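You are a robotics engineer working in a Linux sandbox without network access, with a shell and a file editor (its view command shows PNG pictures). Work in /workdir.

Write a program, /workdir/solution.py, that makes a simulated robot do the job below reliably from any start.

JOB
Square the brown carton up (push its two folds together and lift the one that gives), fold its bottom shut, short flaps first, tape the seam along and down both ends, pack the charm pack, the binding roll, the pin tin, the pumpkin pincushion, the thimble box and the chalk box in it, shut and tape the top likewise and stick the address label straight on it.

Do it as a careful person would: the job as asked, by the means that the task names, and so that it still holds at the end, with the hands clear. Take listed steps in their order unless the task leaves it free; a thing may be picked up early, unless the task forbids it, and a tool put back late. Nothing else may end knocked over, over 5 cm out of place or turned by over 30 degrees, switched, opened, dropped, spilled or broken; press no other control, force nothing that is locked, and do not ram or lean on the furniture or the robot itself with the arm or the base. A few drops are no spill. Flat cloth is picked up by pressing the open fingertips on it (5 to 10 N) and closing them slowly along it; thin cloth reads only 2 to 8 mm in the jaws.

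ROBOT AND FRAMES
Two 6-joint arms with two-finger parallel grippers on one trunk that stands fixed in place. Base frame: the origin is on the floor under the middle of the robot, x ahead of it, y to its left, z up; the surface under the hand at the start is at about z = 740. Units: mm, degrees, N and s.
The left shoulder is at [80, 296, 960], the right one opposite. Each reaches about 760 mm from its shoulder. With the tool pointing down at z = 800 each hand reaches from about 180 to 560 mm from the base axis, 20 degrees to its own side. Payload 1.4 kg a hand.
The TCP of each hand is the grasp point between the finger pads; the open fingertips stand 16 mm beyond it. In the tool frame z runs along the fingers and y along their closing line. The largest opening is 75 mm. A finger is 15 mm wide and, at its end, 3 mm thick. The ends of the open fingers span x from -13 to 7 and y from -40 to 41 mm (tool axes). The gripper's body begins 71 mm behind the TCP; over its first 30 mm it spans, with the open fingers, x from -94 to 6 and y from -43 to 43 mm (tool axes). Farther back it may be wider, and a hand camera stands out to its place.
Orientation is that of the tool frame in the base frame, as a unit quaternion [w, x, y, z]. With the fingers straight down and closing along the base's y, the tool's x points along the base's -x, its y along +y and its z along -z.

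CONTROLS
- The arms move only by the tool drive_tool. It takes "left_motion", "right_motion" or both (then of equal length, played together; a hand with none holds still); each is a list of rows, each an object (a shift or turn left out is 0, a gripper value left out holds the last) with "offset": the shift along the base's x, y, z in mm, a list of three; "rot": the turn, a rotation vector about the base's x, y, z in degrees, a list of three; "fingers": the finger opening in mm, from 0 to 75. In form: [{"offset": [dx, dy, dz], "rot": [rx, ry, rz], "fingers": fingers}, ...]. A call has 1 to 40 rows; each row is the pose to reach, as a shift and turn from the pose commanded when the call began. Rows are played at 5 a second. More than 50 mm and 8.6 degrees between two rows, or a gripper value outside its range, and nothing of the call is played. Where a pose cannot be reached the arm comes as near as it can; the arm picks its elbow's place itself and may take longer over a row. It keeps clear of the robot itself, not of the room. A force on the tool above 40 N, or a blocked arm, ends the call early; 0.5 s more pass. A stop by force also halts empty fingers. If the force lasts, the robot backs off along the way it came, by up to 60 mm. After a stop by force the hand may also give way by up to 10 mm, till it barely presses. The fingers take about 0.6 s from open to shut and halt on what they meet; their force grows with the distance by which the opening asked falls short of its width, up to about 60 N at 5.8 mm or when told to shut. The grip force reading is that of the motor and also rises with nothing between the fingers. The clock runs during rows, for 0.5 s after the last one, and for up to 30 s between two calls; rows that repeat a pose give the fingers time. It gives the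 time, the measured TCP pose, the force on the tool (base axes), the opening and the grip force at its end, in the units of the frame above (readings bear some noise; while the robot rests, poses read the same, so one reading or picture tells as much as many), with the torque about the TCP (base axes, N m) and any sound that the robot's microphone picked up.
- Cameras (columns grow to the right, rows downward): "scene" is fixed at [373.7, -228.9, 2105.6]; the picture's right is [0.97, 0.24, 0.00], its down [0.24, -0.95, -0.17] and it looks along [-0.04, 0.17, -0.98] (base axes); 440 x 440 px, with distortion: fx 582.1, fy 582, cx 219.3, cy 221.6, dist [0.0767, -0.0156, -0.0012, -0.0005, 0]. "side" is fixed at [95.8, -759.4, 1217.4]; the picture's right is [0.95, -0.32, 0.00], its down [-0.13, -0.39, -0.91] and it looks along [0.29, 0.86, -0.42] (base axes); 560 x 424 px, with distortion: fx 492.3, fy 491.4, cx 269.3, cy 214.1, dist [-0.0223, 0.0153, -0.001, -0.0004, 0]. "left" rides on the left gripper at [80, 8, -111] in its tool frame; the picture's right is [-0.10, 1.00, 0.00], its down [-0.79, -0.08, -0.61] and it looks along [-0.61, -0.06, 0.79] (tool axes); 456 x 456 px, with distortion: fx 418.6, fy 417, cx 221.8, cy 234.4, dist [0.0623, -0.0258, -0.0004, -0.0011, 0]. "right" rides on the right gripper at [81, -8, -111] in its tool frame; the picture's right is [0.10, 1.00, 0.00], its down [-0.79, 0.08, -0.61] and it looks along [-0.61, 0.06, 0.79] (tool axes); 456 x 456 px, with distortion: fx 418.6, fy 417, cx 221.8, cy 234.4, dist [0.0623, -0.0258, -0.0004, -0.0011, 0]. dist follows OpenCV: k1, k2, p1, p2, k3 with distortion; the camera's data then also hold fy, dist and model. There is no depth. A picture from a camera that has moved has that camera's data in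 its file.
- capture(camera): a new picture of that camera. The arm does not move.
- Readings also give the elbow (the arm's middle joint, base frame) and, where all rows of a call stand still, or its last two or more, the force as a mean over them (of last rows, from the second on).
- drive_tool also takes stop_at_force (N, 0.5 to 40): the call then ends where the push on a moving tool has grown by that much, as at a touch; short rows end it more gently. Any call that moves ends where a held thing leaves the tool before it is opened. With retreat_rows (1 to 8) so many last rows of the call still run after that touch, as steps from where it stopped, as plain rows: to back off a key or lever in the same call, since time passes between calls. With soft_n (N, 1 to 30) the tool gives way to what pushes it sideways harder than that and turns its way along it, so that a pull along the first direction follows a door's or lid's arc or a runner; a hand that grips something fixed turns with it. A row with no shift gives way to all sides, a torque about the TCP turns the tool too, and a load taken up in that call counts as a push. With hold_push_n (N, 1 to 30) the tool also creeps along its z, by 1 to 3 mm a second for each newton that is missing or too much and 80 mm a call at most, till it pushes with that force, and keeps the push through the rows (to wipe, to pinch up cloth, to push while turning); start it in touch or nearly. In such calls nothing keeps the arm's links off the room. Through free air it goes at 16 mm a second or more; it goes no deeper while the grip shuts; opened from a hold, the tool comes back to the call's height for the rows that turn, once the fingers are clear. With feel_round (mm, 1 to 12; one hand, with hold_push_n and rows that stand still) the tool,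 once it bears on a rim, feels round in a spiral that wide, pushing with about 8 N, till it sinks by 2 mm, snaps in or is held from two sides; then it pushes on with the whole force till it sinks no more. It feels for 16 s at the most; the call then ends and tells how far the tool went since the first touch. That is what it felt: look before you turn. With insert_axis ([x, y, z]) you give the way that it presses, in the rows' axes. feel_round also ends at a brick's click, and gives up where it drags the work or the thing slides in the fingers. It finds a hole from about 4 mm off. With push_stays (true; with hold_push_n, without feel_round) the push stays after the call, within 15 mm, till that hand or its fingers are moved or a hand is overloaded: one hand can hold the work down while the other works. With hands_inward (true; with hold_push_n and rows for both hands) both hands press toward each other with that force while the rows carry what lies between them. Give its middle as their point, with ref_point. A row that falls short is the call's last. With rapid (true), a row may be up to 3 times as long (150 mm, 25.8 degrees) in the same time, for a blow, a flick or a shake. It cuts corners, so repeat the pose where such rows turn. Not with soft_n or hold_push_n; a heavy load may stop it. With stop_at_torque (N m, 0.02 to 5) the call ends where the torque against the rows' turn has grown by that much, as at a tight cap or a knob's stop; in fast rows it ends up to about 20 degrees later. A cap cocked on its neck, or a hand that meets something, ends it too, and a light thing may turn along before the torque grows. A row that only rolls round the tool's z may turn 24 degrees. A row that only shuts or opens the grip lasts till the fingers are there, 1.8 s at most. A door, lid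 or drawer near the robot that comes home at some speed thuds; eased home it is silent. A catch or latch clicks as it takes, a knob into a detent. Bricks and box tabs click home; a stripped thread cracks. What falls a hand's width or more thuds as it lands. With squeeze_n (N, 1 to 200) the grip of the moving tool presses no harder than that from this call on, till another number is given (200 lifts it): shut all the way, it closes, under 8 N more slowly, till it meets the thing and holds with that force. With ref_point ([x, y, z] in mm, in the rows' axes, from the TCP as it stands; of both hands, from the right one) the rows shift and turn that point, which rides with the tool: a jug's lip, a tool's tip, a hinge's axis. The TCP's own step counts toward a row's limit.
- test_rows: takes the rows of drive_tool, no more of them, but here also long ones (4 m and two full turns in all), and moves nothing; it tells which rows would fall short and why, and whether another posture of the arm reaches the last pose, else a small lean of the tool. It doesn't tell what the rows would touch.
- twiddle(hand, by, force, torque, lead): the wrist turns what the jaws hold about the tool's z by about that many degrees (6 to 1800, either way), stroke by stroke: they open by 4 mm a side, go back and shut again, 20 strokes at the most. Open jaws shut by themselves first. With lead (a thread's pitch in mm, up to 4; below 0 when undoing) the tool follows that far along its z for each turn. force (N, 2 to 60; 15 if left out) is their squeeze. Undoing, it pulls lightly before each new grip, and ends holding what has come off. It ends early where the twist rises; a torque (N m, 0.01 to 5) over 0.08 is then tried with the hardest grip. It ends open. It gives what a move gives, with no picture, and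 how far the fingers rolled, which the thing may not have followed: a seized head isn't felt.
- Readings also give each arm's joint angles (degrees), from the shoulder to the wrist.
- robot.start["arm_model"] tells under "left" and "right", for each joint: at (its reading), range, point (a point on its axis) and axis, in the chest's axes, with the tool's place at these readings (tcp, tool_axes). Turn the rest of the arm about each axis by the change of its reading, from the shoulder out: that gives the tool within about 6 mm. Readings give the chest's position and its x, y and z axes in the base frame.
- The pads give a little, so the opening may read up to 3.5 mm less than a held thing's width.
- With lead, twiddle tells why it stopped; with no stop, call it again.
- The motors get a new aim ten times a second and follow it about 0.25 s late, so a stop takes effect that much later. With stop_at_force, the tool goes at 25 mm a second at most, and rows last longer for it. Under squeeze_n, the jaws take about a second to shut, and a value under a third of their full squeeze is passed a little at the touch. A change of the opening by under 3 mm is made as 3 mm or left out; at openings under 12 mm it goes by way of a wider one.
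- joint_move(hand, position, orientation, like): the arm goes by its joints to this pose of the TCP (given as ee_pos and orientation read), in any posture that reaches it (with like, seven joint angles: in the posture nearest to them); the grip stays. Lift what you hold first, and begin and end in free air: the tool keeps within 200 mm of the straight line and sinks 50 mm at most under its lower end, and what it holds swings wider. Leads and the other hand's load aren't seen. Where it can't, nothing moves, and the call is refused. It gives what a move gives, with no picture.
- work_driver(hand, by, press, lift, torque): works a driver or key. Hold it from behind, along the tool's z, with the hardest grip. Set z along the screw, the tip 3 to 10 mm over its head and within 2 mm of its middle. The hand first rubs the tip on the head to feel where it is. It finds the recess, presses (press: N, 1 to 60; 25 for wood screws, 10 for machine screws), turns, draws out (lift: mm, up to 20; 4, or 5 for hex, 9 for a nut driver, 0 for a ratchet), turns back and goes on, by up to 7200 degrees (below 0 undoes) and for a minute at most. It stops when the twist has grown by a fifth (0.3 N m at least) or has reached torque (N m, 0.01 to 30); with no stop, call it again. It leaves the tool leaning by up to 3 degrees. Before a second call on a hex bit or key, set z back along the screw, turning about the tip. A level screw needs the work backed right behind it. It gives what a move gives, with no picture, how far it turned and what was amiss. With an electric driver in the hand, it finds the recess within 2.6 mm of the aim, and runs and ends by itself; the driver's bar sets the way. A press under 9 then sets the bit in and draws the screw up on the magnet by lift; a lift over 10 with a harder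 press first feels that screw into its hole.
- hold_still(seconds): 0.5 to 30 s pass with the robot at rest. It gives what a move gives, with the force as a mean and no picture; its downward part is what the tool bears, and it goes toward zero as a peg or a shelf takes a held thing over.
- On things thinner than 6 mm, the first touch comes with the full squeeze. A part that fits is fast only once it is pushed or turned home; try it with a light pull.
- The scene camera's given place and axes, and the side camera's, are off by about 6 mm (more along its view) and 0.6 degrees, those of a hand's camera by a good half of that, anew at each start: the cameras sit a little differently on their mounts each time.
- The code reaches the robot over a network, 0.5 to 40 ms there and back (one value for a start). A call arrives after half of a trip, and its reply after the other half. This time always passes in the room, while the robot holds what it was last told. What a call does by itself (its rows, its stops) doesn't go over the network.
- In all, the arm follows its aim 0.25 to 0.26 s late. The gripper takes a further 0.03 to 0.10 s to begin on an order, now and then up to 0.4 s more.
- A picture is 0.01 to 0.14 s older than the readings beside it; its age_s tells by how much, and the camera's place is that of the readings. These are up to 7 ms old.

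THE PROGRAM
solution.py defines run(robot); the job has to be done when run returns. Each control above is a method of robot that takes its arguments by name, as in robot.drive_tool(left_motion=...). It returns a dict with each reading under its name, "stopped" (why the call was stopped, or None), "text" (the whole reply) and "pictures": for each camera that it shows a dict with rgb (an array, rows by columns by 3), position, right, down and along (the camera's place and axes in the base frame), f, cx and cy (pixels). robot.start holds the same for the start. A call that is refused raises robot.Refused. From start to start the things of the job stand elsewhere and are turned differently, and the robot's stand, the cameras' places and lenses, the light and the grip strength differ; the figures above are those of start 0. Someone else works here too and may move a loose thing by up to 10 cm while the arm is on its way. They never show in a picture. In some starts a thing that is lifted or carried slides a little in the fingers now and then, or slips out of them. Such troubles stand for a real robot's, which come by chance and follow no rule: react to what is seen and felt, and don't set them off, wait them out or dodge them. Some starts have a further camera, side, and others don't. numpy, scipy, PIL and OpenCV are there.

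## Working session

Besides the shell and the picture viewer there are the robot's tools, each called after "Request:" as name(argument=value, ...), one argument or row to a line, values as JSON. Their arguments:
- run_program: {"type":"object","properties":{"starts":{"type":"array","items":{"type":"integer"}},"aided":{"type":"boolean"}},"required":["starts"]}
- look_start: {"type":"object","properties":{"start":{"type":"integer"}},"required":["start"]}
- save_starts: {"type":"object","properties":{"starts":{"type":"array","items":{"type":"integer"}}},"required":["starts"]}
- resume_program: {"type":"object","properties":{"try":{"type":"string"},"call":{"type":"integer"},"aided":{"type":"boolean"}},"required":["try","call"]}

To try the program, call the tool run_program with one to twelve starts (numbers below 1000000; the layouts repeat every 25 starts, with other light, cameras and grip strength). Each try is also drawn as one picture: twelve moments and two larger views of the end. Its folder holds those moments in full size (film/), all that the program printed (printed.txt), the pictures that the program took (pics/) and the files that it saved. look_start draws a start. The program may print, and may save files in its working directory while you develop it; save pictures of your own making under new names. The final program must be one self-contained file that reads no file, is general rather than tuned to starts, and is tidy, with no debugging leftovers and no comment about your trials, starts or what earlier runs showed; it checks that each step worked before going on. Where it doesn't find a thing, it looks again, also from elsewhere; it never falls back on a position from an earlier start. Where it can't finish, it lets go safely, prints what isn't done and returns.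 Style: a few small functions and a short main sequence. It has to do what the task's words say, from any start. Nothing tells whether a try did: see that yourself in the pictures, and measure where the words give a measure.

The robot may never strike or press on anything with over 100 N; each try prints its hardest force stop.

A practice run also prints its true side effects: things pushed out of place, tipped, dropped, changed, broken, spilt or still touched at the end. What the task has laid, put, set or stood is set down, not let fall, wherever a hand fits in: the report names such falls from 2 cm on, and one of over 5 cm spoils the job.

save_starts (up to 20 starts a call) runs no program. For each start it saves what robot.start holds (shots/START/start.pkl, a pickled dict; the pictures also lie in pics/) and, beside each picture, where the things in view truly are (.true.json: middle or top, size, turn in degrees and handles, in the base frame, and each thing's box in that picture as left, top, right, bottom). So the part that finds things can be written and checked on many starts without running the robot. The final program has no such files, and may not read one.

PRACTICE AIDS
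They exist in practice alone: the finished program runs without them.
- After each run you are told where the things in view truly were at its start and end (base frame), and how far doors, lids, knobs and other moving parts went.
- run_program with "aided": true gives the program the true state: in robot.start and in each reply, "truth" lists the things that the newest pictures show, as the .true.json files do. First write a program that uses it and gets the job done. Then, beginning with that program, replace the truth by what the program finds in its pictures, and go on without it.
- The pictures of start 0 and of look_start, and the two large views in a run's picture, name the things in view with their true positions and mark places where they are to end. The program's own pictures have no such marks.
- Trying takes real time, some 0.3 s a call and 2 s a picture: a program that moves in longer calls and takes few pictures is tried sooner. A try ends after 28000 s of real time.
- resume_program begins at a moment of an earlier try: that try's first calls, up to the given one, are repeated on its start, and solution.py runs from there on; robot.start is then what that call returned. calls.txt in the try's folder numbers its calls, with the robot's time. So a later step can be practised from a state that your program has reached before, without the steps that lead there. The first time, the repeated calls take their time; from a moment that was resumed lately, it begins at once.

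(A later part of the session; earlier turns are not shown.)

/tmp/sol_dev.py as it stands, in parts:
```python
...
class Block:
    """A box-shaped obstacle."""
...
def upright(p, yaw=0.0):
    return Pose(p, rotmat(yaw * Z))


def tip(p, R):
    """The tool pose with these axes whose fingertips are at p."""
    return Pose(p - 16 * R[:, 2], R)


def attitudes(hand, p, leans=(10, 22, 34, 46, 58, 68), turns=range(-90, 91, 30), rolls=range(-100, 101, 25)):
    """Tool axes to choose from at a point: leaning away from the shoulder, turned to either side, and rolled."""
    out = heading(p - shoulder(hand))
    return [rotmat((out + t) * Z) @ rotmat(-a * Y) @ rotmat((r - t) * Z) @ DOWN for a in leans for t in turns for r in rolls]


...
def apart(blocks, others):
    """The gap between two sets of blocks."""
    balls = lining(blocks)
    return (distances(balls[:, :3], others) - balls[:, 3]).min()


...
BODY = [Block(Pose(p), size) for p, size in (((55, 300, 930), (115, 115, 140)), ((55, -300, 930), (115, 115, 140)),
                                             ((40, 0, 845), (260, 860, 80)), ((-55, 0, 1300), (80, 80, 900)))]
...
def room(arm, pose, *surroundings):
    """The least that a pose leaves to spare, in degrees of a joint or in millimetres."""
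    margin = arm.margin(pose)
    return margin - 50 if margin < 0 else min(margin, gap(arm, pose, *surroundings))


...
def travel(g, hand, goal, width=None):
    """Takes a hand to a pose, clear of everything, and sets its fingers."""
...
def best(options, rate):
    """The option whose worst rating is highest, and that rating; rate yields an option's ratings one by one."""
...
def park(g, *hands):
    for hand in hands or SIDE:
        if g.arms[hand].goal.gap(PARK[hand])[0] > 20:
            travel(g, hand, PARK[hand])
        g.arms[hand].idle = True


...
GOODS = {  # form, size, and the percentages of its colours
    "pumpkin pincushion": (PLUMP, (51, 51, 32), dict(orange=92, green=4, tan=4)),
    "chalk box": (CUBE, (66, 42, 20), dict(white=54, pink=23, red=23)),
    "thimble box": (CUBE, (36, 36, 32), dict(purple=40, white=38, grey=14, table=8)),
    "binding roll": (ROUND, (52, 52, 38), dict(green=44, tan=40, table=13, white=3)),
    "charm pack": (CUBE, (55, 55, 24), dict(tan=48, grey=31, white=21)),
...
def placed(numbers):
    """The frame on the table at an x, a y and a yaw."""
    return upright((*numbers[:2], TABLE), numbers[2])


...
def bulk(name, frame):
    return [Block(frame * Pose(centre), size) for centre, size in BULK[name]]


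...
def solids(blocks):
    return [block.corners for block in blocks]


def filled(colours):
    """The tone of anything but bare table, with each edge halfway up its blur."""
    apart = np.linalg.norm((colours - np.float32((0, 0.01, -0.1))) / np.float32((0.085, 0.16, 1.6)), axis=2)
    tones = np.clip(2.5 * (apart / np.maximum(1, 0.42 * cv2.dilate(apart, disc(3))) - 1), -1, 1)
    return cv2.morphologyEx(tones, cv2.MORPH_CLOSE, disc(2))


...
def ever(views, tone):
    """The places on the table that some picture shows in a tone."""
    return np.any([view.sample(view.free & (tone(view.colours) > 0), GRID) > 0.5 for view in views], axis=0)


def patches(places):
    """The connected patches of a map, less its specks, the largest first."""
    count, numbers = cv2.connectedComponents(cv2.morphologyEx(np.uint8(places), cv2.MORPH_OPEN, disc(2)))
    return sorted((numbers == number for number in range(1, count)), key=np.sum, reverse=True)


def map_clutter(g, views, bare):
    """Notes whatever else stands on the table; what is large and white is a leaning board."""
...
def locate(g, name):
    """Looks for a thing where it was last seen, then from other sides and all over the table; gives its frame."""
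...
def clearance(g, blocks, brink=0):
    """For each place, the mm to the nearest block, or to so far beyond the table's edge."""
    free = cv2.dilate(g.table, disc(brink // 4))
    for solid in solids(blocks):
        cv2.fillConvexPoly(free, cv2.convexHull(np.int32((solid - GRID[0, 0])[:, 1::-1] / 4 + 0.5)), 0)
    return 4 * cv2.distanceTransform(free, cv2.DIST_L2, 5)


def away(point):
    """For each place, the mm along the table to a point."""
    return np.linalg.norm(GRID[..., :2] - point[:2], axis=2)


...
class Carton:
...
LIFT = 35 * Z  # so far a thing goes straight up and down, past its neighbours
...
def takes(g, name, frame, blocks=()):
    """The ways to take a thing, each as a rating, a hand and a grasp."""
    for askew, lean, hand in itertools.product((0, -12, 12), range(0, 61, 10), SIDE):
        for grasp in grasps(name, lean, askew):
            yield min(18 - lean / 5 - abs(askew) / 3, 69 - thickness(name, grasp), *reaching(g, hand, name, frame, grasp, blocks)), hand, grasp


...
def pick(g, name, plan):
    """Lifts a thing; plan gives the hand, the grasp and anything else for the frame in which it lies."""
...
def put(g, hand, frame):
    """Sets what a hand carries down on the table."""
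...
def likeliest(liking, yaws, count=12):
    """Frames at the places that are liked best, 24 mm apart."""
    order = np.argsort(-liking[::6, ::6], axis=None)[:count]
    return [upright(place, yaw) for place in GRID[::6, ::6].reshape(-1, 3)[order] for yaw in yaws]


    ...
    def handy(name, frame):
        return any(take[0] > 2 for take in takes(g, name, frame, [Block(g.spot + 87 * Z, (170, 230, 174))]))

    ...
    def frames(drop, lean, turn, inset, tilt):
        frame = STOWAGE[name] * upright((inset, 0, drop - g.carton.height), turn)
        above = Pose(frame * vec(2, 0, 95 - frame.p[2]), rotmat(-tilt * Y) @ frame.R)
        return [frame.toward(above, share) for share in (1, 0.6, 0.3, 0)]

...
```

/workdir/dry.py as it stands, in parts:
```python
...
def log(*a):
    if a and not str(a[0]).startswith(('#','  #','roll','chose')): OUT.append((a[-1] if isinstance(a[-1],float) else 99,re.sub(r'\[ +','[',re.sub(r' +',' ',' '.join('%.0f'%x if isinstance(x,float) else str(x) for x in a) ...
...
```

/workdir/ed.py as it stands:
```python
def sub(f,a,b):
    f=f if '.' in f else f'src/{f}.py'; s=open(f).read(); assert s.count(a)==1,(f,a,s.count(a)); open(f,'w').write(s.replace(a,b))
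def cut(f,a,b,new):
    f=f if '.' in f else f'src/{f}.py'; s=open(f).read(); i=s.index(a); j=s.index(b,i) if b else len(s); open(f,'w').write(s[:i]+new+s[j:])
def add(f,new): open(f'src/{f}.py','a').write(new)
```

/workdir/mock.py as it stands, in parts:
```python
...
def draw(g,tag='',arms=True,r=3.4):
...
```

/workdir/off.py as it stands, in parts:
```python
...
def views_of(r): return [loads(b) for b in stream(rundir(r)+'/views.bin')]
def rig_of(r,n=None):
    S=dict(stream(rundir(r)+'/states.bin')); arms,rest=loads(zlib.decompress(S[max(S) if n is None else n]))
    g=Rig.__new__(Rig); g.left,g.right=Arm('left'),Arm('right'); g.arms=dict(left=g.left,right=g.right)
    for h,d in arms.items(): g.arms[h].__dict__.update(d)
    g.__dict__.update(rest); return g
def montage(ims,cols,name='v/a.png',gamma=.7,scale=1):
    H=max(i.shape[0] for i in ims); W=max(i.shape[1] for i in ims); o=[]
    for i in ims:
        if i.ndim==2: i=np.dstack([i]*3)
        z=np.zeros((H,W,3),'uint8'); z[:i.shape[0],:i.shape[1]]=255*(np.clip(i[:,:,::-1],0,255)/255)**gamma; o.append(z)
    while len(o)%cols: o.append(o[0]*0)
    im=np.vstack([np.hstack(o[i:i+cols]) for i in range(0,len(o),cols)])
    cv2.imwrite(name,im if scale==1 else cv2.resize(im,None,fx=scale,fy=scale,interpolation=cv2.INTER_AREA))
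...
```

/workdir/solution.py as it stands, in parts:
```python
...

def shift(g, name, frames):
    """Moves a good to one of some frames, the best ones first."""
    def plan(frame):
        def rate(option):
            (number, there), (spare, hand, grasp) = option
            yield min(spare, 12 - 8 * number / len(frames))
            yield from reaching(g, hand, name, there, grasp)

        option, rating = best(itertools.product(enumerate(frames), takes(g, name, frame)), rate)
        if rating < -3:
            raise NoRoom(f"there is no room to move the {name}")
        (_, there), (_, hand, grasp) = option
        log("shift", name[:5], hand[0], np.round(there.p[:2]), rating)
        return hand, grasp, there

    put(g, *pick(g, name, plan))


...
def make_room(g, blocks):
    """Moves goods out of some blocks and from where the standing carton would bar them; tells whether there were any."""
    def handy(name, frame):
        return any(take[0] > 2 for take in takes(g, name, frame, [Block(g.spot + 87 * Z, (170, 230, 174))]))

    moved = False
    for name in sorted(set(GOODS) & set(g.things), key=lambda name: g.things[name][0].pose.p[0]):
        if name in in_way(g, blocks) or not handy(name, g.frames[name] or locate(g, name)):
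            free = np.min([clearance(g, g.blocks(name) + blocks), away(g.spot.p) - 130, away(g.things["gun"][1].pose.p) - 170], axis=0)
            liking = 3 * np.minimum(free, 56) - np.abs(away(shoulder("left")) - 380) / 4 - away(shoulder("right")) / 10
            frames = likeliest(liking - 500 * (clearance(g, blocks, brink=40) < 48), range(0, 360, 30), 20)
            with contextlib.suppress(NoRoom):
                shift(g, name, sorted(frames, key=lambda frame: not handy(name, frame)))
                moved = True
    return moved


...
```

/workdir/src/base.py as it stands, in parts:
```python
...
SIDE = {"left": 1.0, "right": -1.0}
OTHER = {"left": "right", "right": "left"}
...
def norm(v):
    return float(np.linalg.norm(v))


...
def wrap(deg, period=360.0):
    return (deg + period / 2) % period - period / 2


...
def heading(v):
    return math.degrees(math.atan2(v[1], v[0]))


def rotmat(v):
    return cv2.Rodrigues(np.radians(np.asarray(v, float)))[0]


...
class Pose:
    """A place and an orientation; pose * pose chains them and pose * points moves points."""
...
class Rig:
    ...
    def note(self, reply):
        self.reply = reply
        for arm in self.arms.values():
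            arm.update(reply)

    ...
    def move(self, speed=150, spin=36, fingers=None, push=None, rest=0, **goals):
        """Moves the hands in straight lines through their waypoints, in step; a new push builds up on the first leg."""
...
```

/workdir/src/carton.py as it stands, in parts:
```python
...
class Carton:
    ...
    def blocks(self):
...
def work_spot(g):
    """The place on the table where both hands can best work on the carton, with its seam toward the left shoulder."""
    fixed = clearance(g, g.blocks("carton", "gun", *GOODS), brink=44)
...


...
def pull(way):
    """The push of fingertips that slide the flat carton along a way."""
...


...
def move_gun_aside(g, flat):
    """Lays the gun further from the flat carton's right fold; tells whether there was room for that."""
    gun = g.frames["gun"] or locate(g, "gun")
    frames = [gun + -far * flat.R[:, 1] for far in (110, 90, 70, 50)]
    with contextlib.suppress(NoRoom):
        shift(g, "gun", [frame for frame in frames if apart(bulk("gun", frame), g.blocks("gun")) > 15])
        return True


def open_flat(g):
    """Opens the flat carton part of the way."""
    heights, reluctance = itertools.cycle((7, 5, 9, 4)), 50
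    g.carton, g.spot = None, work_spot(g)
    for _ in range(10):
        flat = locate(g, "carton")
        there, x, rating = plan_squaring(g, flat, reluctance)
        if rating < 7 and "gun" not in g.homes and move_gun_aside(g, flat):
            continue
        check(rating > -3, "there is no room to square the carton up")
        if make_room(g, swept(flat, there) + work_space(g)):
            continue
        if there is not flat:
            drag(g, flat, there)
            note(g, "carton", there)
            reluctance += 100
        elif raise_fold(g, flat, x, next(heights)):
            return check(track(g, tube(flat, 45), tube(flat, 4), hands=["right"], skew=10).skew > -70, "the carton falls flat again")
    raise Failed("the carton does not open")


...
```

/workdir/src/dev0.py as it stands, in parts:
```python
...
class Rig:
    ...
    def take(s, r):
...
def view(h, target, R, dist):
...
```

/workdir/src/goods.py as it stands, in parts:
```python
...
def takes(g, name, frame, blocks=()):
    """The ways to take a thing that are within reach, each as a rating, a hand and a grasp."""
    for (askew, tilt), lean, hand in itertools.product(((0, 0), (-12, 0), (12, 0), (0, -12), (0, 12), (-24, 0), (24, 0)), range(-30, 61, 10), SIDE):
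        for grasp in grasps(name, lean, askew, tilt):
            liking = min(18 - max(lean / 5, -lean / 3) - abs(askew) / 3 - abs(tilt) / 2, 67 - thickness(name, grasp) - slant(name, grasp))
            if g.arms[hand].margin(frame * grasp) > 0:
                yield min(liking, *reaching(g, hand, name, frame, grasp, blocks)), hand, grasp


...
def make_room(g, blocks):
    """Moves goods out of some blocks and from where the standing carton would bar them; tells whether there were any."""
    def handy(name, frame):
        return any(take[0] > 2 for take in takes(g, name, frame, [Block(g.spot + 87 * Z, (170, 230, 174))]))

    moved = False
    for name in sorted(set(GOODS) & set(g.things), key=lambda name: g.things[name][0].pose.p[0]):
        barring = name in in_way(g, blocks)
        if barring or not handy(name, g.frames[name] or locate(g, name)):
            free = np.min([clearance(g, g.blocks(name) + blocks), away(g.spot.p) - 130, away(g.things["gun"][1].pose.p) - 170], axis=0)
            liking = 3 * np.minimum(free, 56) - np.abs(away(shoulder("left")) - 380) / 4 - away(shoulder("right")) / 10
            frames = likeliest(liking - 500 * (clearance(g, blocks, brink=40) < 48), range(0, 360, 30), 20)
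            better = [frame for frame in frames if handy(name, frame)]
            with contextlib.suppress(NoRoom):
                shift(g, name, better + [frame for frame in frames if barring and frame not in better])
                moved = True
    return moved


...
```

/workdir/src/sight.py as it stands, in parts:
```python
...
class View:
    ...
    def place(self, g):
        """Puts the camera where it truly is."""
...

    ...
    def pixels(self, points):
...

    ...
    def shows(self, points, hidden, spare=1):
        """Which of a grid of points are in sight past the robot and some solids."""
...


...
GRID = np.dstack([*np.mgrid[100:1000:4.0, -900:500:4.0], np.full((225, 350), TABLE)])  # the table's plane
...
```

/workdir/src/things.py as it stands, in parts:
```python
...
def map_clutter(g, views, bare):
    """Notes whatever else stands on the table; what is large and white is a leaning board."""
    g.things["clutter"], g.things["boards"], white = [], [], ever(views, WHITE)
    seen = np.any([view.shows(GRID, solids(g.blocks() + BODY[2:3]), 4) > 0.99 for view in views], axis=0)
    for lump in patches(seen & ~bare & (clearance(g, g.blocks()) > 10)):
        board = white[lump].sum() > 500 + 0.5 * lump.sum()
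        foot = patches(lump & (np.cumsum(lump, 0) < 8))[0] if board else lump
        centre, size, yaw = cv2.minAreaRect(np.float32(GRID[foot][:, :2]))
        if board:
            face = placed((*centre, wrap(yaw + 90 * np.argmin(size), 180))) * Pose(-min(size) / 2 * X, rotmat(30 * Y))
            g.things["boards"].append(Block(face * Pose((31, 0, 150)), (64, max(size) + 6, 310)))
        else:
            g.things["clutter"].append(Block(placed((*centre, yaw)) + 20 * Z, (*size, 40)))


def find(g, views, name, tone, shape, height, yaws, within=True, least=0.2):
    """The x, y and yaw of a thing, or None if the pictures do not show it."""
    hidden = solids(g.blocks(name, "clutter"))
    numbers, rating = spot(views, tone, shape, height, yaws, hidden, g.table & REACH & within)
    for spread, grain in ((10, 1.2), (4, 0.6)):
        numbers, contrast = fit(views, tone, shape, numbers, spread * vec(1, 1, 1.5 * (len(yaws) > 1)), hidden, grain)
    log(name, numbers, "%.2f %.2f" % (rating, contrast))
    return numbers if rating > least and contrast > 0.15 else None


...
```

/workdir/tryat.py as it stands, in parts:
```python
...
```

```bash
cd /workdir; python3 - <<'E'
from ed import *
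sub('goods',', (-24, 0), (24, 0))',')')
sub('goods','''def shift(g, name, frames):
    """Moves a good to one of some frames, the best ones first."""
''','''def handy(g, name, frame, blocks=()):
    return any(take[0] > 2 for take in takes(g, name, frame, blocks))


def draw_out(g, name):
    """Slides a good that is too hemmed in for a grasp into the open, under the fingertips of one hand, if there is a way."""
    frame, others = g.frames[name], g.blocks(name)
    top, crowding = frame * (GOODS[name][1][2] * Z), min(0, apart(g.things[name], others))
    places = likeliest(np.minimum(clearance(g, others), 75) - away(top) / 3, [0], 6)

    def way(hand, step, lean, turn):
        start = tip(top, attitudes(hand, top, [lean], [turn], [turn])[0])
        return [start * Pose(-35 * Z), start, start + step, start + (step + LIFT)]

    def rate(option):
        hand, step, lean, turn = option
        yield 16 - norm(step) / 20 - lean / 20
        yield from (apart(bulk(name, frame + share * step), others) + 5 - crowding for share in (0.25, 0.5, 0.75, 1))
        yield from (room(g.arms[hand], pose, 24, others) for pose in way(*option))
        yield 50 * handy(g, name, frame + step)

    option, rating = best(itertools.product(SIDE, [place.p - frame.p for place in places], (15, 25, 35, 44), range(-60, 61, 20)), rate)
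    log("draw out", name[:5], *option, rating)
    if rating > 2:
        hand, poses = option[0], way(*option)
        park(g, OTHER[hand])
        travel(g, hand, poses[0], 24)
        g.move(speed=50, **{hand: poses[1]})
        g.move(push={hand: -8 * Z}, **{hand: poses[1]})
        g.move(speed=40, push={hand: pull(poses)}, **{hand: poses[1:3]})
        g.move(speed=80, **{hand: [g.arms[hand].pose, poses[3]]})
        g.arms[hand].idle = True
        note(g, name, frame + option[1])


def shift(g, name, frames):
    """Moves a thing to one of some frames, the best ones first."""
''')
sub('goods','''    put(g, *pick(g, name, plan))
''','''    if name in GOODS and not handy(g, name, g.frames[name] or locate(g, name)):
        draw_out(g, name)
    put(g, *pick(g, name, plan))
''')
sub('goods','''    def handy(name, frame):
        return any(take[0] > 2 for take in takes(g, name, frame, [Block(g.spot + 87 * Z, (170, 230, 174))]))

    moved = False
''','''    standing, moved = [Block(g.spot + 87 * Z, (170, 230, 174))], False
''')
sub('goods','not handy(name, g.frames[name] or locate(g, name)):\n            free','not handy(g, name, g.frames[name] or locate(g, name), standing):\n            free')
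sub('goods','if handy(name, frame)]','if handy(g, name, frame, standing)]')
sub('carton','rating < 7 and "gun"','rating < 5 and "gun"')
sub('carton','''    g.carton, g.spot = None, work_spot(g)
    for _ in range(10):
        flat = locate(g, "carton")
''','''    g.carton = None
    for _ in range(10):
        flat, g.spot = locate(g, "carton"), work_spot(g)
''')
E
time python3 tryat.py 'open_flat(g)' 104_197:72 099_172:72 104_189:72 104_182:72 099_175:72
```

```text
104_197:72 squaring [0 0] 0 0 12; draw out chalk right [-311 33 0 ] 44 0 12; shift chalk r [532 84] 4; shift thimb r [388 84] 6; squaring [0 0] 0 0 12; still [0 0 0] 100; TIGHT raise_fold:20 rJ -2  (20s)
099_172:72  unsupported operand type(s) for *: 'NoneType' and 'Pose' in open_flat:1320>locate:994>_finder:12>note:868>bulk:864 (0s)
104_189:72 squaring [23 133] 2 0 3; shift charm l [508 204] 9; shift bindi l [628 180] 10; shift chalk r [604 -108] 9; shift pin t r [604 -300] 10; shift pumpk r [244 -444] 9; squaring [23 143] 6 0 4; drag 15; still [0 0 0] 100; squaring [0 0] 0 0 8; still [0 0 0] 100  (73s)
104_182:72 squaring [14 -17] 13 -30 2; shift gun r [372 -424] 12; squaring [44 -77] 17 -30 8; drag 15; still [0 0 0] 100; squaring [0 0] 0 -30 11; still [0 0 0] 100  (8s)
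099_175:72 squaring [0 0] 0 -30 4; shift gun r [383 -450] 12; squaring [56 3] 16 0 9; drag 15; still [0 0 0] 100; squaring [0 0] 0 0 12; still [0 0 0] 100  (6s)
real	1m46.834s
user	1m46.876s
sys	0m0.096s
```

View /workdir/v/a.png

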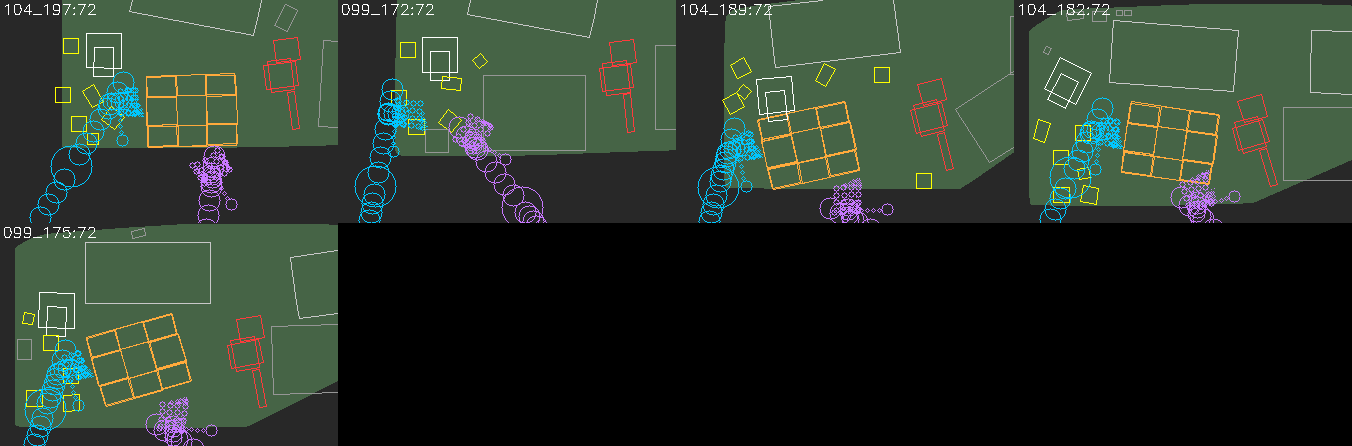

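```bash
cd /workdir; cat > /tmp/e2.py <<'E'
exec(open('/workdir/mock.py').read())
g=rig_of('104_189',72); V=[v for v in views_of('104_189') if v.n<72]
for v in V: v.place(g)
v=V[0]; a=cv2.resize(v.rgb,None,fx=1.5,fy=1.5)
for b in g.blocks(): cv2.polylines(a,[cv2.convexHull(np.int32(v.pixels(b.corners)*1.5))],1,(255,255,0))
bare=ever(V,lambda c:-filled(c)); seen=np.any([view.shows(GRID, solids(g.blocks('clutter','boards') + BODY[2:3]), 4) > 0.99 for view in V], axis=0)
m=np.dstack([bare*120+seen*60,bare*200,g.table*100]).astype('uint8')[::-1,::-1]
montage([a[100:560],cv2.resize(m,None,fx=2,fy=2,interpolation=0)],2)
E
python3 /tmp/e2.py
```

```text
(no output)
```

View /workdir/v/a.png

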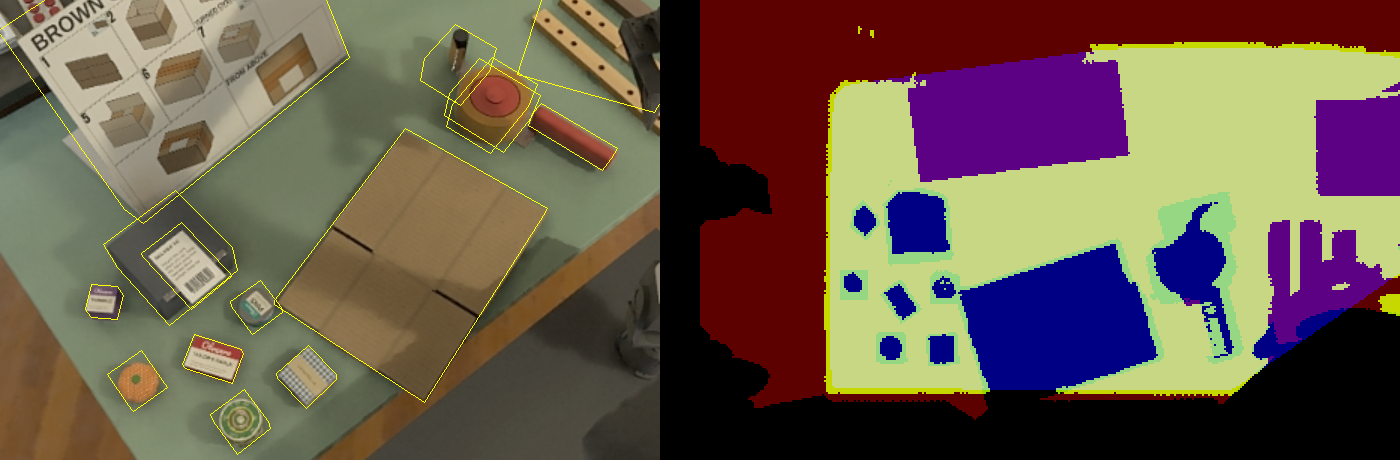

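```bash
cd /workdir; python3 - <<'E'
from ed import *
cut('things','''        board = white[lump]''','''

def find(g''','''        if white[lump].sum() > 500 + 0.5 * lump.sum():
            foot = patches(lump & (np.cumsum(lump, 0) < 8))[0]
            centre, size, yaw = cv2.minAreaRect(np.float32(GRID[foot][:, :2]))
            face = placed((*centre, wrap(yaw + 90 * np.argmin(size), 180))) * Pose(-min(size) / 2 * X, rotmat(30 * Y))
            g.things["boards"].append(Block(face * Pose((31, 0, 150)), (64, max(size) + 6, 310)))
        else:
            for band in np.array_split(GRID[lump], 1 + lump.sum() // 800):
                centre, size, yaw = cv2.minAreaRect(np.float32(band[:, :2]))
                g.things["clutter"].append(Block(placed((*centre, yaw)) + 20 * Z, (*size, 40)))
''')
sub('carton','''    frames = [gun + -far * flat.R[:, 1] for far in (110, 90, 70, 50)]
''','''    frames = [upright(gun.p + flat.R @ (0, -far, 0), heading(gun.R[:, 0]) + turn) for far in (90, 70, 50, 35) for turn in (0, -10, 10)]
''')
E
cat > /tmp/e2.py <<'E'
exec(open('/workdir/mock.py').read())
import multiprocessing
def one(r):
    g=rig_of(r,72); V=[v for v in views_of(r) if v.n<36]
    for v in V: v.place(g); 
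    old=len(g.things['clutter']); map_clutter(g,V,ever(V,lambda c:-filled(c)))
    return draw(g,'%s %d>%d'%(r[4:],old,len(g.things['clutter'])),False)
R=[d[5:].replace('start','') for d in sorted(glob.glob('runs/104_*'))]
montage(multiprocessing.Pool(2).map(one,R),4,gamma=1)
E
python3 /tmp/e2.py;  python3 tryat.py 'V=[v for v in views_of("104_189") if v.n<36]; [v.place(g) for v in V]; map_clutter(g,V,ever(V,lambda c:-filled(c))); cv2.imwrite("v/b.png",cv2.imread("v/a.png")); steps(g,1,4,False)' 104_189:72
```

```text
104_189:72 squaring [23 133] 2 0 3; shift gun r [450 -544] 10; squaring [38 -77] 22 0 9; drag 12; still [0 0 0] 100; squaring [0 0] 0 0 12; still [0 0 0] 100; rest [-40 40] 32 12; shift gun r [410 -504] 12; stand r 40 0 -1 11  (10s)
```

View /workdir/v/b.png

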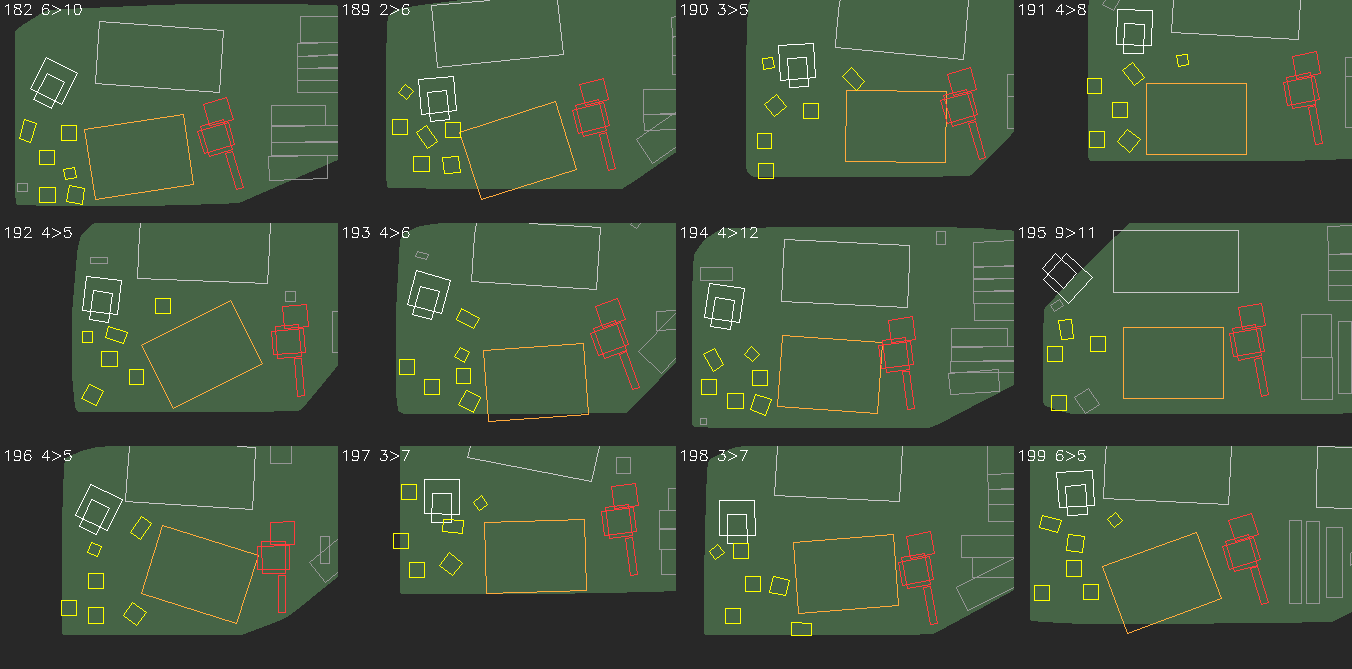

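```bash
cd /workdir; ./mk
```

```text
(no output)
```

Request:
run_program(
  starts=[189,195,196,197,200,201,202,203,204,205,207,222],
  aided=true,
)

```text
start 189: the program ran to its end; ended at 1945 s after 953 calls; force stops 0; side effects: none; picture: runs/105_start189/film.png
truly, at the start (base frame, mm): brown carton middle [330.0, -141.0, 742.0], turned -72.0 degrees; charm pack middle [303.0, 19.0, 752.0], turned -86.0 degrees; brown carton inside top [288.0, -154.0, 813.0], turned -72.0 degrees; binding roll middle [305.0, 120.0, 759.0], turned 17.0 degrees; pin tin middle [422.0, 15.0, 750.0], turned 6.0 degrees; pumpkin pincushion middle [430.0, 195.0, 756.0], turned 174.0 degrees; thimble box middle [551.0, 173.0, 756.0], turned -132.0 degrees; chalk box middle [397.0, 101.0, 750.0], turned -145.0 degrees; address label middle [502.0, 63.0, 815.0], turned -84.0 degrees; brown carton left wall middle [321.0, -112.0, 748.0], turned to 2.0 degrees (shut 90.0, open 0.0); brown carton left bottom flap middle [242.0, -137.0, 748.0], turned to 0.0 degrees (shut 90.0, open 0.0); brown carton front bottom flap middle [248.0, -167.0, 742.0], turned to 0.0 degrees (shut 90.0, open 0.0); brown carton left top flap middle [399.0, -87.0, 748.0], turned to 0.0 degrees (shut 90.0, open 0.0); brown carton front top flap middle [412.0, -114.0, 742.0], turned to 0.0 degrees (shut 90.0, open 0.0); brown carton back wall middle [372.0, -274.0, 751.0], turned to 178.0 degrees (shut 90.0, open 0.0); brown carton back bottom flap middle [290.0, -300.0, 751.0], turned to 0.0 degrees (shut 90.0, open 0.0)
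truly, at the end (base frame, mm): brown carton middle [497.0, -146.0, 792.0], turned -52.0 degrees; address label middle [388.0, -181.0, 845.0], turned -144.0 degrees; red tape gun middle [432.0, -469.0, 769.0], turned 12.0 degrees; brown carton back wall middle [384.0, -235.0, 792.0], turned to 90.3 degrees (shut 90.0, open 0.0); swift arm middle [418.0, -643.0, 748.0], turned 0.0 degrees; brown carton back top flap middle [412.0, -213.0, 843.0], turned to 90.2 degrees (shut 90.0, open 0.0); brown carton right top flap middle [481.0, -243.0, 839.0], turned to 89.9 degrees (shut 90.0, open 0.0); swift arm middle [418.0, -705.0, 748.0], turned 0.0 degrees; brown carton right wall middle [503.0, -271.0, 792.0], turned to 89.7 degrees (shut 90.0, open 0.0); brown carton left top flap middle [400.0, -139.0, 839.0], turned to 89.9 degrees (shut 90.0, open 0.0); brown carton front top flap middle [469.0, -168.0, 843.0], turned to 90.2 degrees (shut 90.0, open 0.0); upper swift foot middle [418.0, -770.0, 750.0], turned 0.0 degrees; brown carton left wall middle [378.0, -111.0, 792.0], turned to 89.7 degrees (shut 90.0, open 0.0)
truly, parts that move: brown carton left wall turns from 90 (shut) to 0 (open) degrees: 2 at the start, 2 to 135 on the way, 89.7 at the end; brown carton left bottom flap turns from 90 (shut) to 0 (open) degrees: 0 at the start, 0 to 133.7 on the way, 89.9 at the end; brown carton front bottom flap turns from 90 (shut) to 0 (open) degrees: 0 at the start, -1.5 to 90.4 on the way, 90 at the end; brown carton left top flap turns from 90 (shut) to 0 (open) degrees: 0 at the start, 0 to 125.5 on the way, 89.9 at the end; brown carton front top flap turns from 90 (shut) to 0 (open) degrees: 0 at the start, -0.5 to 90.3 on the way, 90.2 at the end; brown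 carton back wall turns from 90 (shut) to 0 (open) degrees: 178 at the start, 45 to 178 on the way, 90.3 at the end; brown carton back bottom flap turns from 90 (shut) to 0 (open) degrees: 0 at the start, -6 to 90.3 on the way, 90 at the end; brown carton right bottom flap turns from 90 (shut) to 0 (open) degrees: -0 at the start, -0 to 137.1 on the way, 89.7 at the end
Trouble: an arm was stopped
Trouble: an arm was stopped
The job is done.

start 195: the program ran to its end; ended at 1243 s after 612 calls; force stops 0; side effects: none; picture: runs/105_start195/film.png
truly, at the start (base frame, mm): brown carton middle [398.0, -75.0, 742.0], turned -90.0 degrees; charm pack middle [275.0, 146.0, 752.0], turned 34.0 degrees; brown carton inside top [353.0, -75.0, 813.0], turned -90.0 degrees; binding roll middle [262.0, 243.0, 759.0], turned 66.0 degrees; pin tin middle [462.0, 104.0, 750.0], turned -123.0 degrees; pumpkin pincushion middle [428.0, 255.0, 756.0], turned 57.0 degrees; thimble box middle [598.0, 255.0, 756.0], turned -144.0 degrees; chalk box middle [512.0, 217.0, 750.0], turned 5.0 degrees; address label middle [581.0, 155.0, 815.0], turned -90.0 degrees; brown carton left bottom flap middle [316.0, -45.0, 748.0], turned to 0.0 degrees (shut 90.0, open 0.0); brown carton front bottom flap middle [312.0, -75.0, 742.0], turned to 0.0 degrees (shut 90.0, open 0.0); brown carton left wall middle [398.0, -45.0, 748.0], turned to 2.0 degrees (shut 90.0, open 0.0); brown carton back bottom flap middle [312.0, -215.0, 751.0], turned to 0.0 degrees (shut 90.0, open 0.0); brown carton back wall middle [398.0, -215.0, 751.0], turned to 178.0 degrees (shut 90.0, open 0.0); brown carton left top flap middle [480.0, -45.0, 748.0], turned to 0.0 degrees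 (shut 90.0, open 0.0); brown carton front top flap middle [484.0, -75.0, 742.0], turned to 0.0 degrees (shut 90.0, open 0.0)
truly, at the end (base frame, mm): brown carton middle [505.0, -157.0, 792.0], turned -58.0 degrees; charm pack middle [406.0, -139.0, 760.0], turned -148.0 degrees; brown carton inside top [444.0, -196.0, 748.0], turned -58.0 degrees; binding roll middle [409.0, -216.0, 763.0], turned 139.0 degrees; pin tin middle [329.0, -45.0, 765.0], turned -113.0 degrees; pumpkin pincushion middle [428.0, 255.0, 756.0], turned 57.0 degrees; thimble box middle [598.0, 255.0, 756.0], turned -144.0 degrees; chalk box middle [512.0, 217.0, 750.0], turned 5.0 degrees; address label middle [581.0, 155.0, 815.0], turned -90.0 degrees; brown carton back top flap middle [383.0, -234.0, 879.0], turned to -0.1 degrees (shut 90.0, open 0.0); red tape gun middle [432.0, -414.0, 769.0], turned 10.0 degrees; swift arm middle [418.0, -593.0, 748.0], turned 0.0 degrees; swift arm middle [418.0, -655.0, 748.0], turned 0.0 degrees; brown carton back wall middle [383.0, -234.0, 792.0], turned to 90.1 degrees (shut 90.0, open 0.0); brown carton right top flap middle [499.0, -282.0, 875.0], turned to 0.0 degrees (shut 90.0, open 0.0); upper swift foot middle [418.0, -720.0, 750.0], turned 0.0 degrees
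truly, parts that move: brown carton left bottom flap turns from 90 (shut) to 0 (open) degrees: 0 at the start, -0.9 to 131.2 on the way, 89.9 at the end; brown carton front bottom flap turns from 90 (shut) to 0 (open) degrees: 0 at the start, -2.2 to 90.4 on the way, 90.2 at the end; brown carton left wall turns from 90 (shut) to 0 (open) degrees: 2 at the start, 2 to 102.5 on the way, 89.9 at the end; brown carton back bottom flap turns from 90 (shut) to 0 (open) degrees: 0 at the start, -0.1 to 90.2 on the way, 90.1 at the end; brown carton back wall turns from 90 (shut) to 0 (open) degrees: 178 at the start, 45 to 178 on the way, 90.1 at the end; brown carton left top flap turns from 90 (shut) to 0 (open) degrees: 0 at the start, 0 to 0.6 on the way, 0.5 at the end; brown carton front top flap turns from 90 (shut) to 0 (open) degrees: 0 at the start, -0.5 to 2.4 on the way, 0.4 at the end; brown carton back top flap turns from 90 (shut) to 0 (open) degrees: 0 at the start, -0.1 to 1.3 on the way, -0.1 at the end
Trouble: an arm was stopped
Trouble: the pin tin is not to be seen
Trouble: the pin tin is not to be seen
Not done: pack the pin tin; pack the pumpkin pincushion; pack the thimble box; pack the chalk box; fold the top shut; tape the top; stick the label on

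start 196: the program ran to its end; ended at 1922 s after 928 calls; force stops 0; side effects: none; picture: runs/105_start196/film.png
truly, at the start (base frame, mm): brown carton middle [451.0, -205.0, 742.0], turned -107.0 degrees; charm pack middle [295.0, -52.0, 752.0], turned 54.0 degrees; brown carton inside top [409.0, -192.0, 813.0], turned -107.0 degrees; binding roll middle [289.0, 79.0, 759.0], turned 39.0 degrees; pin tin middle [317.0, 171.0, 750.0], turned 160.0 degrees; pumpkin pincushion middle [405.0, 79.0, 756.0], turned -69.0 degrees; thimble box middle [513.0, 86.0, 756.0], turned -19.0 degrees; chalk box middle [588.0, -73.0, 750.0], turned -34.0 degrees; address label middle [624.0, 86.0, 815.0], turned -115.0 degrees; brown carton left bottom flap middle [381.0, -152.0, 748.0], turned to 0.0 degrees (shut 90.0, open 0.0); brown carton front bottom flap middle [369.0, -180.0, 742.0], turned to 0.0 degrees (shut 90.0, open 0.0); brown carton back bottom flap middle [328.0, -313.0, 751.0], turned to 0.0 degrees (shut 90.0, open 0.0); brown carton left wall middle [460.0, -176.0, 748.0], turned to 2.0 degrees (shut 90.0, open 0.0); brown carton right bottom flap middle [323.0, -343.0, 744.0], turned to -0.0 degrees (shut 90.0, open 0.0); brown carton back wall middle [410.0, -339.0, 751.0], turned to 178.0 degrees (shut 90.0, open 0.0); brown carton right wall middle [401.0, -368.0, 744.0], turned to 2.0 degrees (shut 90.0, open 0.0)
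truly, at the end (base frame, mm): brown carton middle [501.0, -149.0, 792.0], turned -61.0 degrees; address label middle [387.0, -170.0, 845.0], turned -151.0 degrees; red tape gun middle [461.0, -536.0, 769.0], turned -3.0 degrees; brown carton back wall middle [376.0, -220.0, 792.0], turned to 90.2 degrees (shut 90.0, open 0.0); brown carton back top flap middle [407.0, -203.0, 843.0], turned to 90.3 degrees (shut 90.0, open 0.0); brown carton right top flap middle [471.0, -243.0, 839.0], turned to 89.9 degrees (shut 90.0, open 0.0); swift arm middle [418.0, -693.0, 748.0], turned 0.0 degrees; brown carton right wall middle [488.0, -274.0, 792.0], turned to 89.8 degrees (shut 90.0, open 0.0); brown carton back bottom flap middle [407.0, -203.0, 742.0], turned to 90.0 degrees (shut 90.0, open 0.0); swift arm middle [418.0, -755.0, 748.0], turned 0.0 degrees; brown carton front top flap middle [470.0, -167.0, 843.0], turned to 90.2 degrees (shut 90.0, open 0.0); brown carton left top flap middle [406.0, -127.0, 839.0], turned to 89.9 degrees (shut 90.0, open 0.0)
truly, parts that move: brown carton left bottom flap turns from 90 (shut) to 0 (open) degrees: 0 at the start, -0.1 to 133.6 on the way, 89.7 at the end; brown carton front bottom flap turns from 90 (shut) to 0 (open) degrees: 0 at the start, -0.7 to 90.4 on the way, 90 at the end; brown carton back bottom flap turns from 90 (shut) to 0 (open) degrees: 0 at the start, -0.3 to 90.3 on the way, 90 at the end; brown carton left wall turns from 90 (shut) to 0 (open) degrees: 2 at the start, 2 to 135 on the way, 89.8 at the end; brown carton right bottom flap turns from 90 (shut) to 0 (open) degrees: -0 at the start, -0.1 to 132.3 on the way, 89.7 at the end; brown carton back wall turns from 90 (shut) to 0 (open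) degrees: 178 at the start, 45 to 178 on the way, 90.2 at the end; brown carton right wall turns from 90 (shut) to 0 (open) degrees: 2 at the start, 2 to 135 on the way, 89.8 at the end; brown carton right top flap turns from 90 (shut) to 0 (open) degrees: -0 at the start, -0.5 to 124.9 on the way, 89.9 at the end
The job is done.

start 197: the program ran to its end; ended at 2009 s after 934 calls; force stops 0; side effects: none; picture: runs/105_start197/film.png
truly, at the start (base frame, mm): brown carton middle [488.0, -194.0, 742.0], turned -89.0 degrees; charm pack middle [462.0, 22.0, 752.0], turned 50.0 degrees; brown carton inside top [444.0, -195.0, 813.0], turned -89.0 degrees; binding roll middle [443.0, 138.0, 759.0], turned -135.0 degrees; pin tin middle [714.0, 164.0, 750.0], turned -120.0 degrees; pumpkin pincushion middle [543.0, 193.0, 756.0], turned 29.0 degrees; thimble box middle [670.0, -79.0, 756.0], turned 127.0 degrees; chalk box middle [591.0, 14.0, 750.0], turned 86.0 degrees; address label middle [655.0, 51.0, 815.0], turned -91.0 degrees; brown carton left bottom flap middle [405.0, -165.0, 748.0], turned to 0.0 degrees (shut 90.0, open 0.0); brown carton front bottom flap middle [402.0, -196.0, 742.0], turned to 0.0 degrees (shut 90.0, open 0.0); brown carton left wall middle [487.0, -164.0, 748.0], turned to 2.0 degrees (shut 90.0, open 0.0); brown carton back bottom flap middle [405.0, -335.0, 751.0], turned to 0.0 degrees (shut 90.0, open 0.0); brown carton right bottom flap middle [409.0, -365.0, 744.0], turned to -0.0 degrees (shut 90.0, open 0.0); brown carton back wall middle [491.0, -334.0, 751.0], turned to 178.0 degrees (shut 90.0, open 0.0); brown carton left top flap middle [570.0, -162.0, 748.0], turned to 0.0 degrees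 (shut 90.0, open 0.0)
truly, at the end (base frame, mm): brown carton middle [501.0, -135.0, 792.0], turned -53.0 degrees; address label middle [393.0, -169.0, 845.0], turned -142.0 degrees; brown carton back wall middle [388.0, -223.0, 792.0], turned to 90.5 degrees (shut 90.0, open 0.0); brown carton back top flap middle [416.0, -201.0, 843.0], turned to 90.2 degrees (shut 90.0, open 0.0); brown carton right top flap middle [484.0, -232.0, 839.0], turned to 89.9 degrees (shut 90.0, open 0.0); brown carton right wall middle [506.0, -260.0, 792.0], turned to 89.5 degrees (shut 90.0, open 0.0); brown carton back bottom flap middle [416.0, -201.0, 742.0], turned to 90.0 degrees (shut 90.0, open 0.0); brown carton left top flap middle [404.0, -126.0, 839.0], turned to 89.9 degrees (shut 90.0, open 0.0); brown carton front top flap middle [473.0, -157.0, 843.0], turned to 90.0 degrees (shut 90.0, open 0.0); red tape gun middle [570.0, -565.0, 769.0], turned 5.0 degrees; brown carton left wall middle [382.0, -98.0, 792.0], turned to 89.5 degrees (shut 90.0, open 0.0)
truly, parts that move: brown carton left bottom flap turns from 90 (shut) to 0 (open) degrees: 0 at the start, -0.3 to 132.1 on the way, 89.7 at the end; brown carton front bottom flap turns from 90 (shut) to 0 (open) degrees: 0 at the start, -1.5 to 90.4 on the way, 90 at the end; brown carton left wall turns from 90 (shut) to 0 (open) degrees: 2 at the start, 2 to 104.5 on the way, 89.5 at the end; brown carton back bottom flap turns from 90 (shut) to 0 (open) degrees: 0 at the start, -0.8 to 90.1 on the way, 90 at the end; brown carton right bottom flap turns from 90 (shut) to 0 (open) degrees: -0 at the start, -0 to 135.2 on the way, 89.7 at the end; brown carton back wall turns from 90 (shut) to 0 (open)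 degrees: 178 at the start, 45 to 178 on the way, 90.5 at the end; brown carton left top flap turns from 90 (shut) to 0 (open) degrees: 0 at the start, -0.8 to 123.5 on the way, 89.9 at the end; brown carton right wall turns from 90 (shut) to 0 (open) degrees: 2 at the start, 2 to 135 on the way, 89.5 at the end
The job is done.

start 200: the program ran to its end; ended at 1986 s after 927 calls; force stops 0; side effects: none; picture: runs/105_start200/film.png
truly, at the start (base frame, mm): brown carton middle [348.0, -25.0, 742.0], turned -90.0 degrees; charm pack middle [253.0, 155.0, 752.0], turned -90.0 degrees; brown carton inside top [303.0, -25.0, 813.0], turned -90.0 degrees; binding roll middle [266.0, 282.0, 759.0], turned 173.0 degrees; pin tin middle [343.0, 155.0, 750.0], turned -90.0 degrees; pumpkin pincushion middle [458.0, 222.0, 756.0], turned -61.0 degrees; thimble box middle [541.0, 300.0, 756.0], turned -100.0 degrees; chalk box middle [433.0, 312.0, 750.0], turned -172.0 degrees; address label middle [531.0, 205.0, 815.0], turned -90.0 degrees; brown carton left bottom flap middle [266.0, 5.0, 748.0], turned to 0.0 degrees (shut 90.0, open 0.0); brown carton front bottom flap middle [262.0, -25.0, 742.0], turned to 0.0 degrees (shut 90.0, open 0.0); brown carton left wall middle [348.0, 5.0, 748.0], turned to 2.0 degrees (shut 90.0, open 0.0); brown carton back bottom flap middle [262.0, -165.0, 751.0], turned to 0.0 degrees (shut 90.0, open 0.0); brown carton back wall middle [348.0, -165.0, 751.0], turned to 178.0 degrees (shut 90.0, open 0.0); brown carton right bottom flap middle [266.0, -195.0, 744.0], turned to -0.0 degrees (shut 90.0, open 0.0); brown carton left top flap middle [430.0, 5.0, 748.0], turned to 0.0 degrees (shut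 90.0, open 0.0)
truly, at the end (base frame, mm): brown carton middle [498.0, -108.0, 792.0], turned -50.0 degrees; address label middle [385.0, -145.0, 845.0], turned -142.0 degrees; swift arm middle [368.0, -543.0, 748.0], turned 0.0 degrees; swift arm middle [368.0, -605.0, 748.0], turned 0.0 degrees; red tape gun middle [381.0, -365.0, 769.0], turned 10.0 degrees; upper swift foot middle [368.0, -670.0, 750.0], turned 0.0 degrees; brown carton back wall middle [388.0, -200.0, 792.0], turned to 90.5 degrees (shut 90.0, open 0.0); brown carton back top flap middle [415.0, -177.0, 843.0], turned to 90.3 degrees (shut 90.0, open 0.0); brown carton right top flap middle [485.0, -205.0, 839.0], turned to 89.9 degrees (shut 90.0, open 0.0); brown carton right wall middle [508.0, -232.0, 792.0], turned to 89.5 degrees (shut 90.0, open 0.0); brown carton back bottom flap middle [415.0, -177.0, 742.0], turned to 90.0 degrees (shut 90.0, open 0.0); brown carton left top flap middle [401.0, -103.0, 839.0], turned to 89.9 degrees (shut 90.0, open 0.0)
truly, parts that move: brown carton left bottom flap turns from 90 (shut) to 0 (open) degrees: 0 at the start, -0.5 to 139.6 on the way, 89.8 at the end; brown carton front bottom flap turns from 90 (shut) to 0 (open) degrees: 0 at the start, -1.1 to 90.4 on the way, 90 at the end; brown carton left wall turns from 90 (shut) to 0 (open) degrees: 2 at the start, 2 to 135 on the way, 89.5 at the end; brown carton back bottom flap turns from 90 (shut) to 0 (open) degrees: 0 at the start, -5.7 to 90.3 on the way, 90 at the end; brown carton back wall turns from 90 (shut) to 0 (open) degrees: 178 at the start, 45 to 178 on the way, 90.5 at the end; brown carton right bottom flap turns from 90 (shut) to 0 (open) degrees: -0 at the start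, -0 to 130.9 on the way, 89.7 at the end; brown carton left top flap turns from 90 (shut) to 0 (open) degrees: 0 at the start, -0.2 to 123.6 on the way, 89.9 at the end; brown carton right wall turns from 90 (shut) to 0 (open) degrees: 2 at the start, 2 to 135 on the way, 89.5 at the end
The job is done.

start 201: the program ran to its end; ended at 1993 s after 945 calls; force stops 0; side effects: none; picture: runs/105_start201/film.png
truly, at the start (base frame, mm): brown carton middle [464.0, -28.0, 742.0], turned -22.0 degrees; charm pack middle [396.0, 222.0, 752.0], turned -69.0 degrees; brown carton inside top [447.0, -69.0, 813.0], turned -22.0 degrees; binding roll middle [434.0, 320.0, 759.0], turned -98.0 degrees; pin tin middle [542.0, 158.0, 750.0], turned 95.0 degrees; pumpkin pincushion middle [478.0, 228.0, 756.0], turned -90.0 degrees; thimble box middle [369.0, 325.0, 756.0], turned -84.0 degrees; chalk box middle [578.0, 315.0, 750.0], turned -157.0 degrees; address label middle [625.0, 195.0, 815.0], turned -98.0 degrees; brown carton left bottom flap middle [405.0, -93.0, 748.0], turned to 0.0 degrees (shut 90.0, open 0.0); brown carton left wall middle [436.0, -16.0, 748.0], turned to 2.0 degrees (shut 90.0, open 0.0); brown carton front bottom flap middle [431.0, -108.0, 742.0], turned to 0.0 degrees (shut 90.0, open 0.0); brown carton left top flap middle [467.0, 60.0, 748.0], turned to 0.0 degrees (shut 90.0, open 0.0); brown carton front top flap middle [496.0, 52.0, 742.0], turned to 0.0 degrees (shut 90.0, open 0.0); brown carton back bottom flap middle [561.0, -160.0, 751.0], turned to 0.0 degrees (shut 90.0, open 0.0); brown carton back wall middle [593.0, -80.0, 751.0], turned to 178.0 degrees (shut 90.0, open 0.0)
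truly, at the end (base frame, mm): brown carton middle [503.0, -135.0, 792.0], turned -57.0 degrees; pin tin middle [415.0, -188.0, 792.0], turned 133.0 degrees; chalk box middle [484.0, -212.0, 789.0], turned 121.0 degrees; address label middle [625.0, 195.0, 815.0], turned -98.0 degrees; brown carton back top flap middle [383.0, -214.0, 879.0], turned to -0.1 degrees (shut 90.0, open 0.0); brown carton back wall middle [383.0, -214.0, 792.0], turned to 90.2 degrees (shut 90.0, open 0.0); brown carton right top flap middle [480.0, -231.0, 849.0], turned to 74.5 degrees (shut 90.0, open 0.0); swift arm middle [518.0, -543.0, 748.0], turned 0.0 degrees; brown carton right wall middle [499.0, -260.0, 792.0], turned to 89.8 degrees (shut 90.0, open 0.0); swift arm middle [518.0, -605.0, 748.0], turned 0.0 degrees; red tape gun middle [521.0, -358.0, 769.0], turned -4.0 degrees; brown carton back bottom flap middle [413.0, -194.0, 742.0], turned to 90.0 degrees (shut 90.0, open 0.0); upper swift foot middle [518.0, -670.0, 750.0], turned 0.0 degrees; brown carton left top flap middle [406.0, -118.0, 849.0], turned to 73.5 degrees (shut 90.0, open 0.0); brown carton right bottom flap middle [480.0, -230.0, 745.0], turned to 89.7 degrees (shut 90.0, open 0.0); brown carton front top flap middle [503.0, -135.0, 879.0], turned to 0.9 degrees (shut 90.0, open 0.0)
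truly, parts that move: brown carton left bottom flap turns from 90 (shut) to 0 (open) degrees: 0 at the start, -0.8 to 129.5 on the way, 89.8 at the end; brown carton left wall turns from 90 (shut) to 0 (open) degrees: 2 at the start, 2 to 103.8 on the way, 89.8 at the end; brown carton front bottom flap turns from 90 (shut) to 0 (open) degrees: 0 at the start, -1 to 90.4 on the way, 90 at the end; brown carton left top flap turns from 90 (shut) to 0 (open) degrees: 0 at the start, -1.4 to 127.3 on the way, 73.5 at the end; brown carton front top flap turns from 90 (shut) to 0 (open) degrees: 0 at the start, -0.8 to 1.6 on the way, 0.9 at the end; brown carton back bottom flap turns from 90 (shut) to 0 (open) degrees: 0 at the start, -0.5 to 90.3 on the way, 90 at the end; brown carton back wall turns from 90 (shut) to 0 (open) degrees: 178 at the start, 45 to 178 on the way, 90.2 at the end; brown carton back top flap turns from 90 (shut) to 0 (open) degrees: 0 at the start, -0.7 to 2 on the way, -0.1 at the end
Trouble: an arm was stopped
Trouble: an arm was stopped
Trouble: the short flap does not stay folded
Trouble: the flap is not in the fingers
Trouble: the flap is not in the fingers
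Not done: fold the top shut; tape the top; stick the label on

start 202: the program ran to its end; ended at 1345 s after 652 calls; force stops 0; side effects: order squares was dropped, not set down; charm pack was let fall 12 cm into its place; picture: runs/105_start202/film.png
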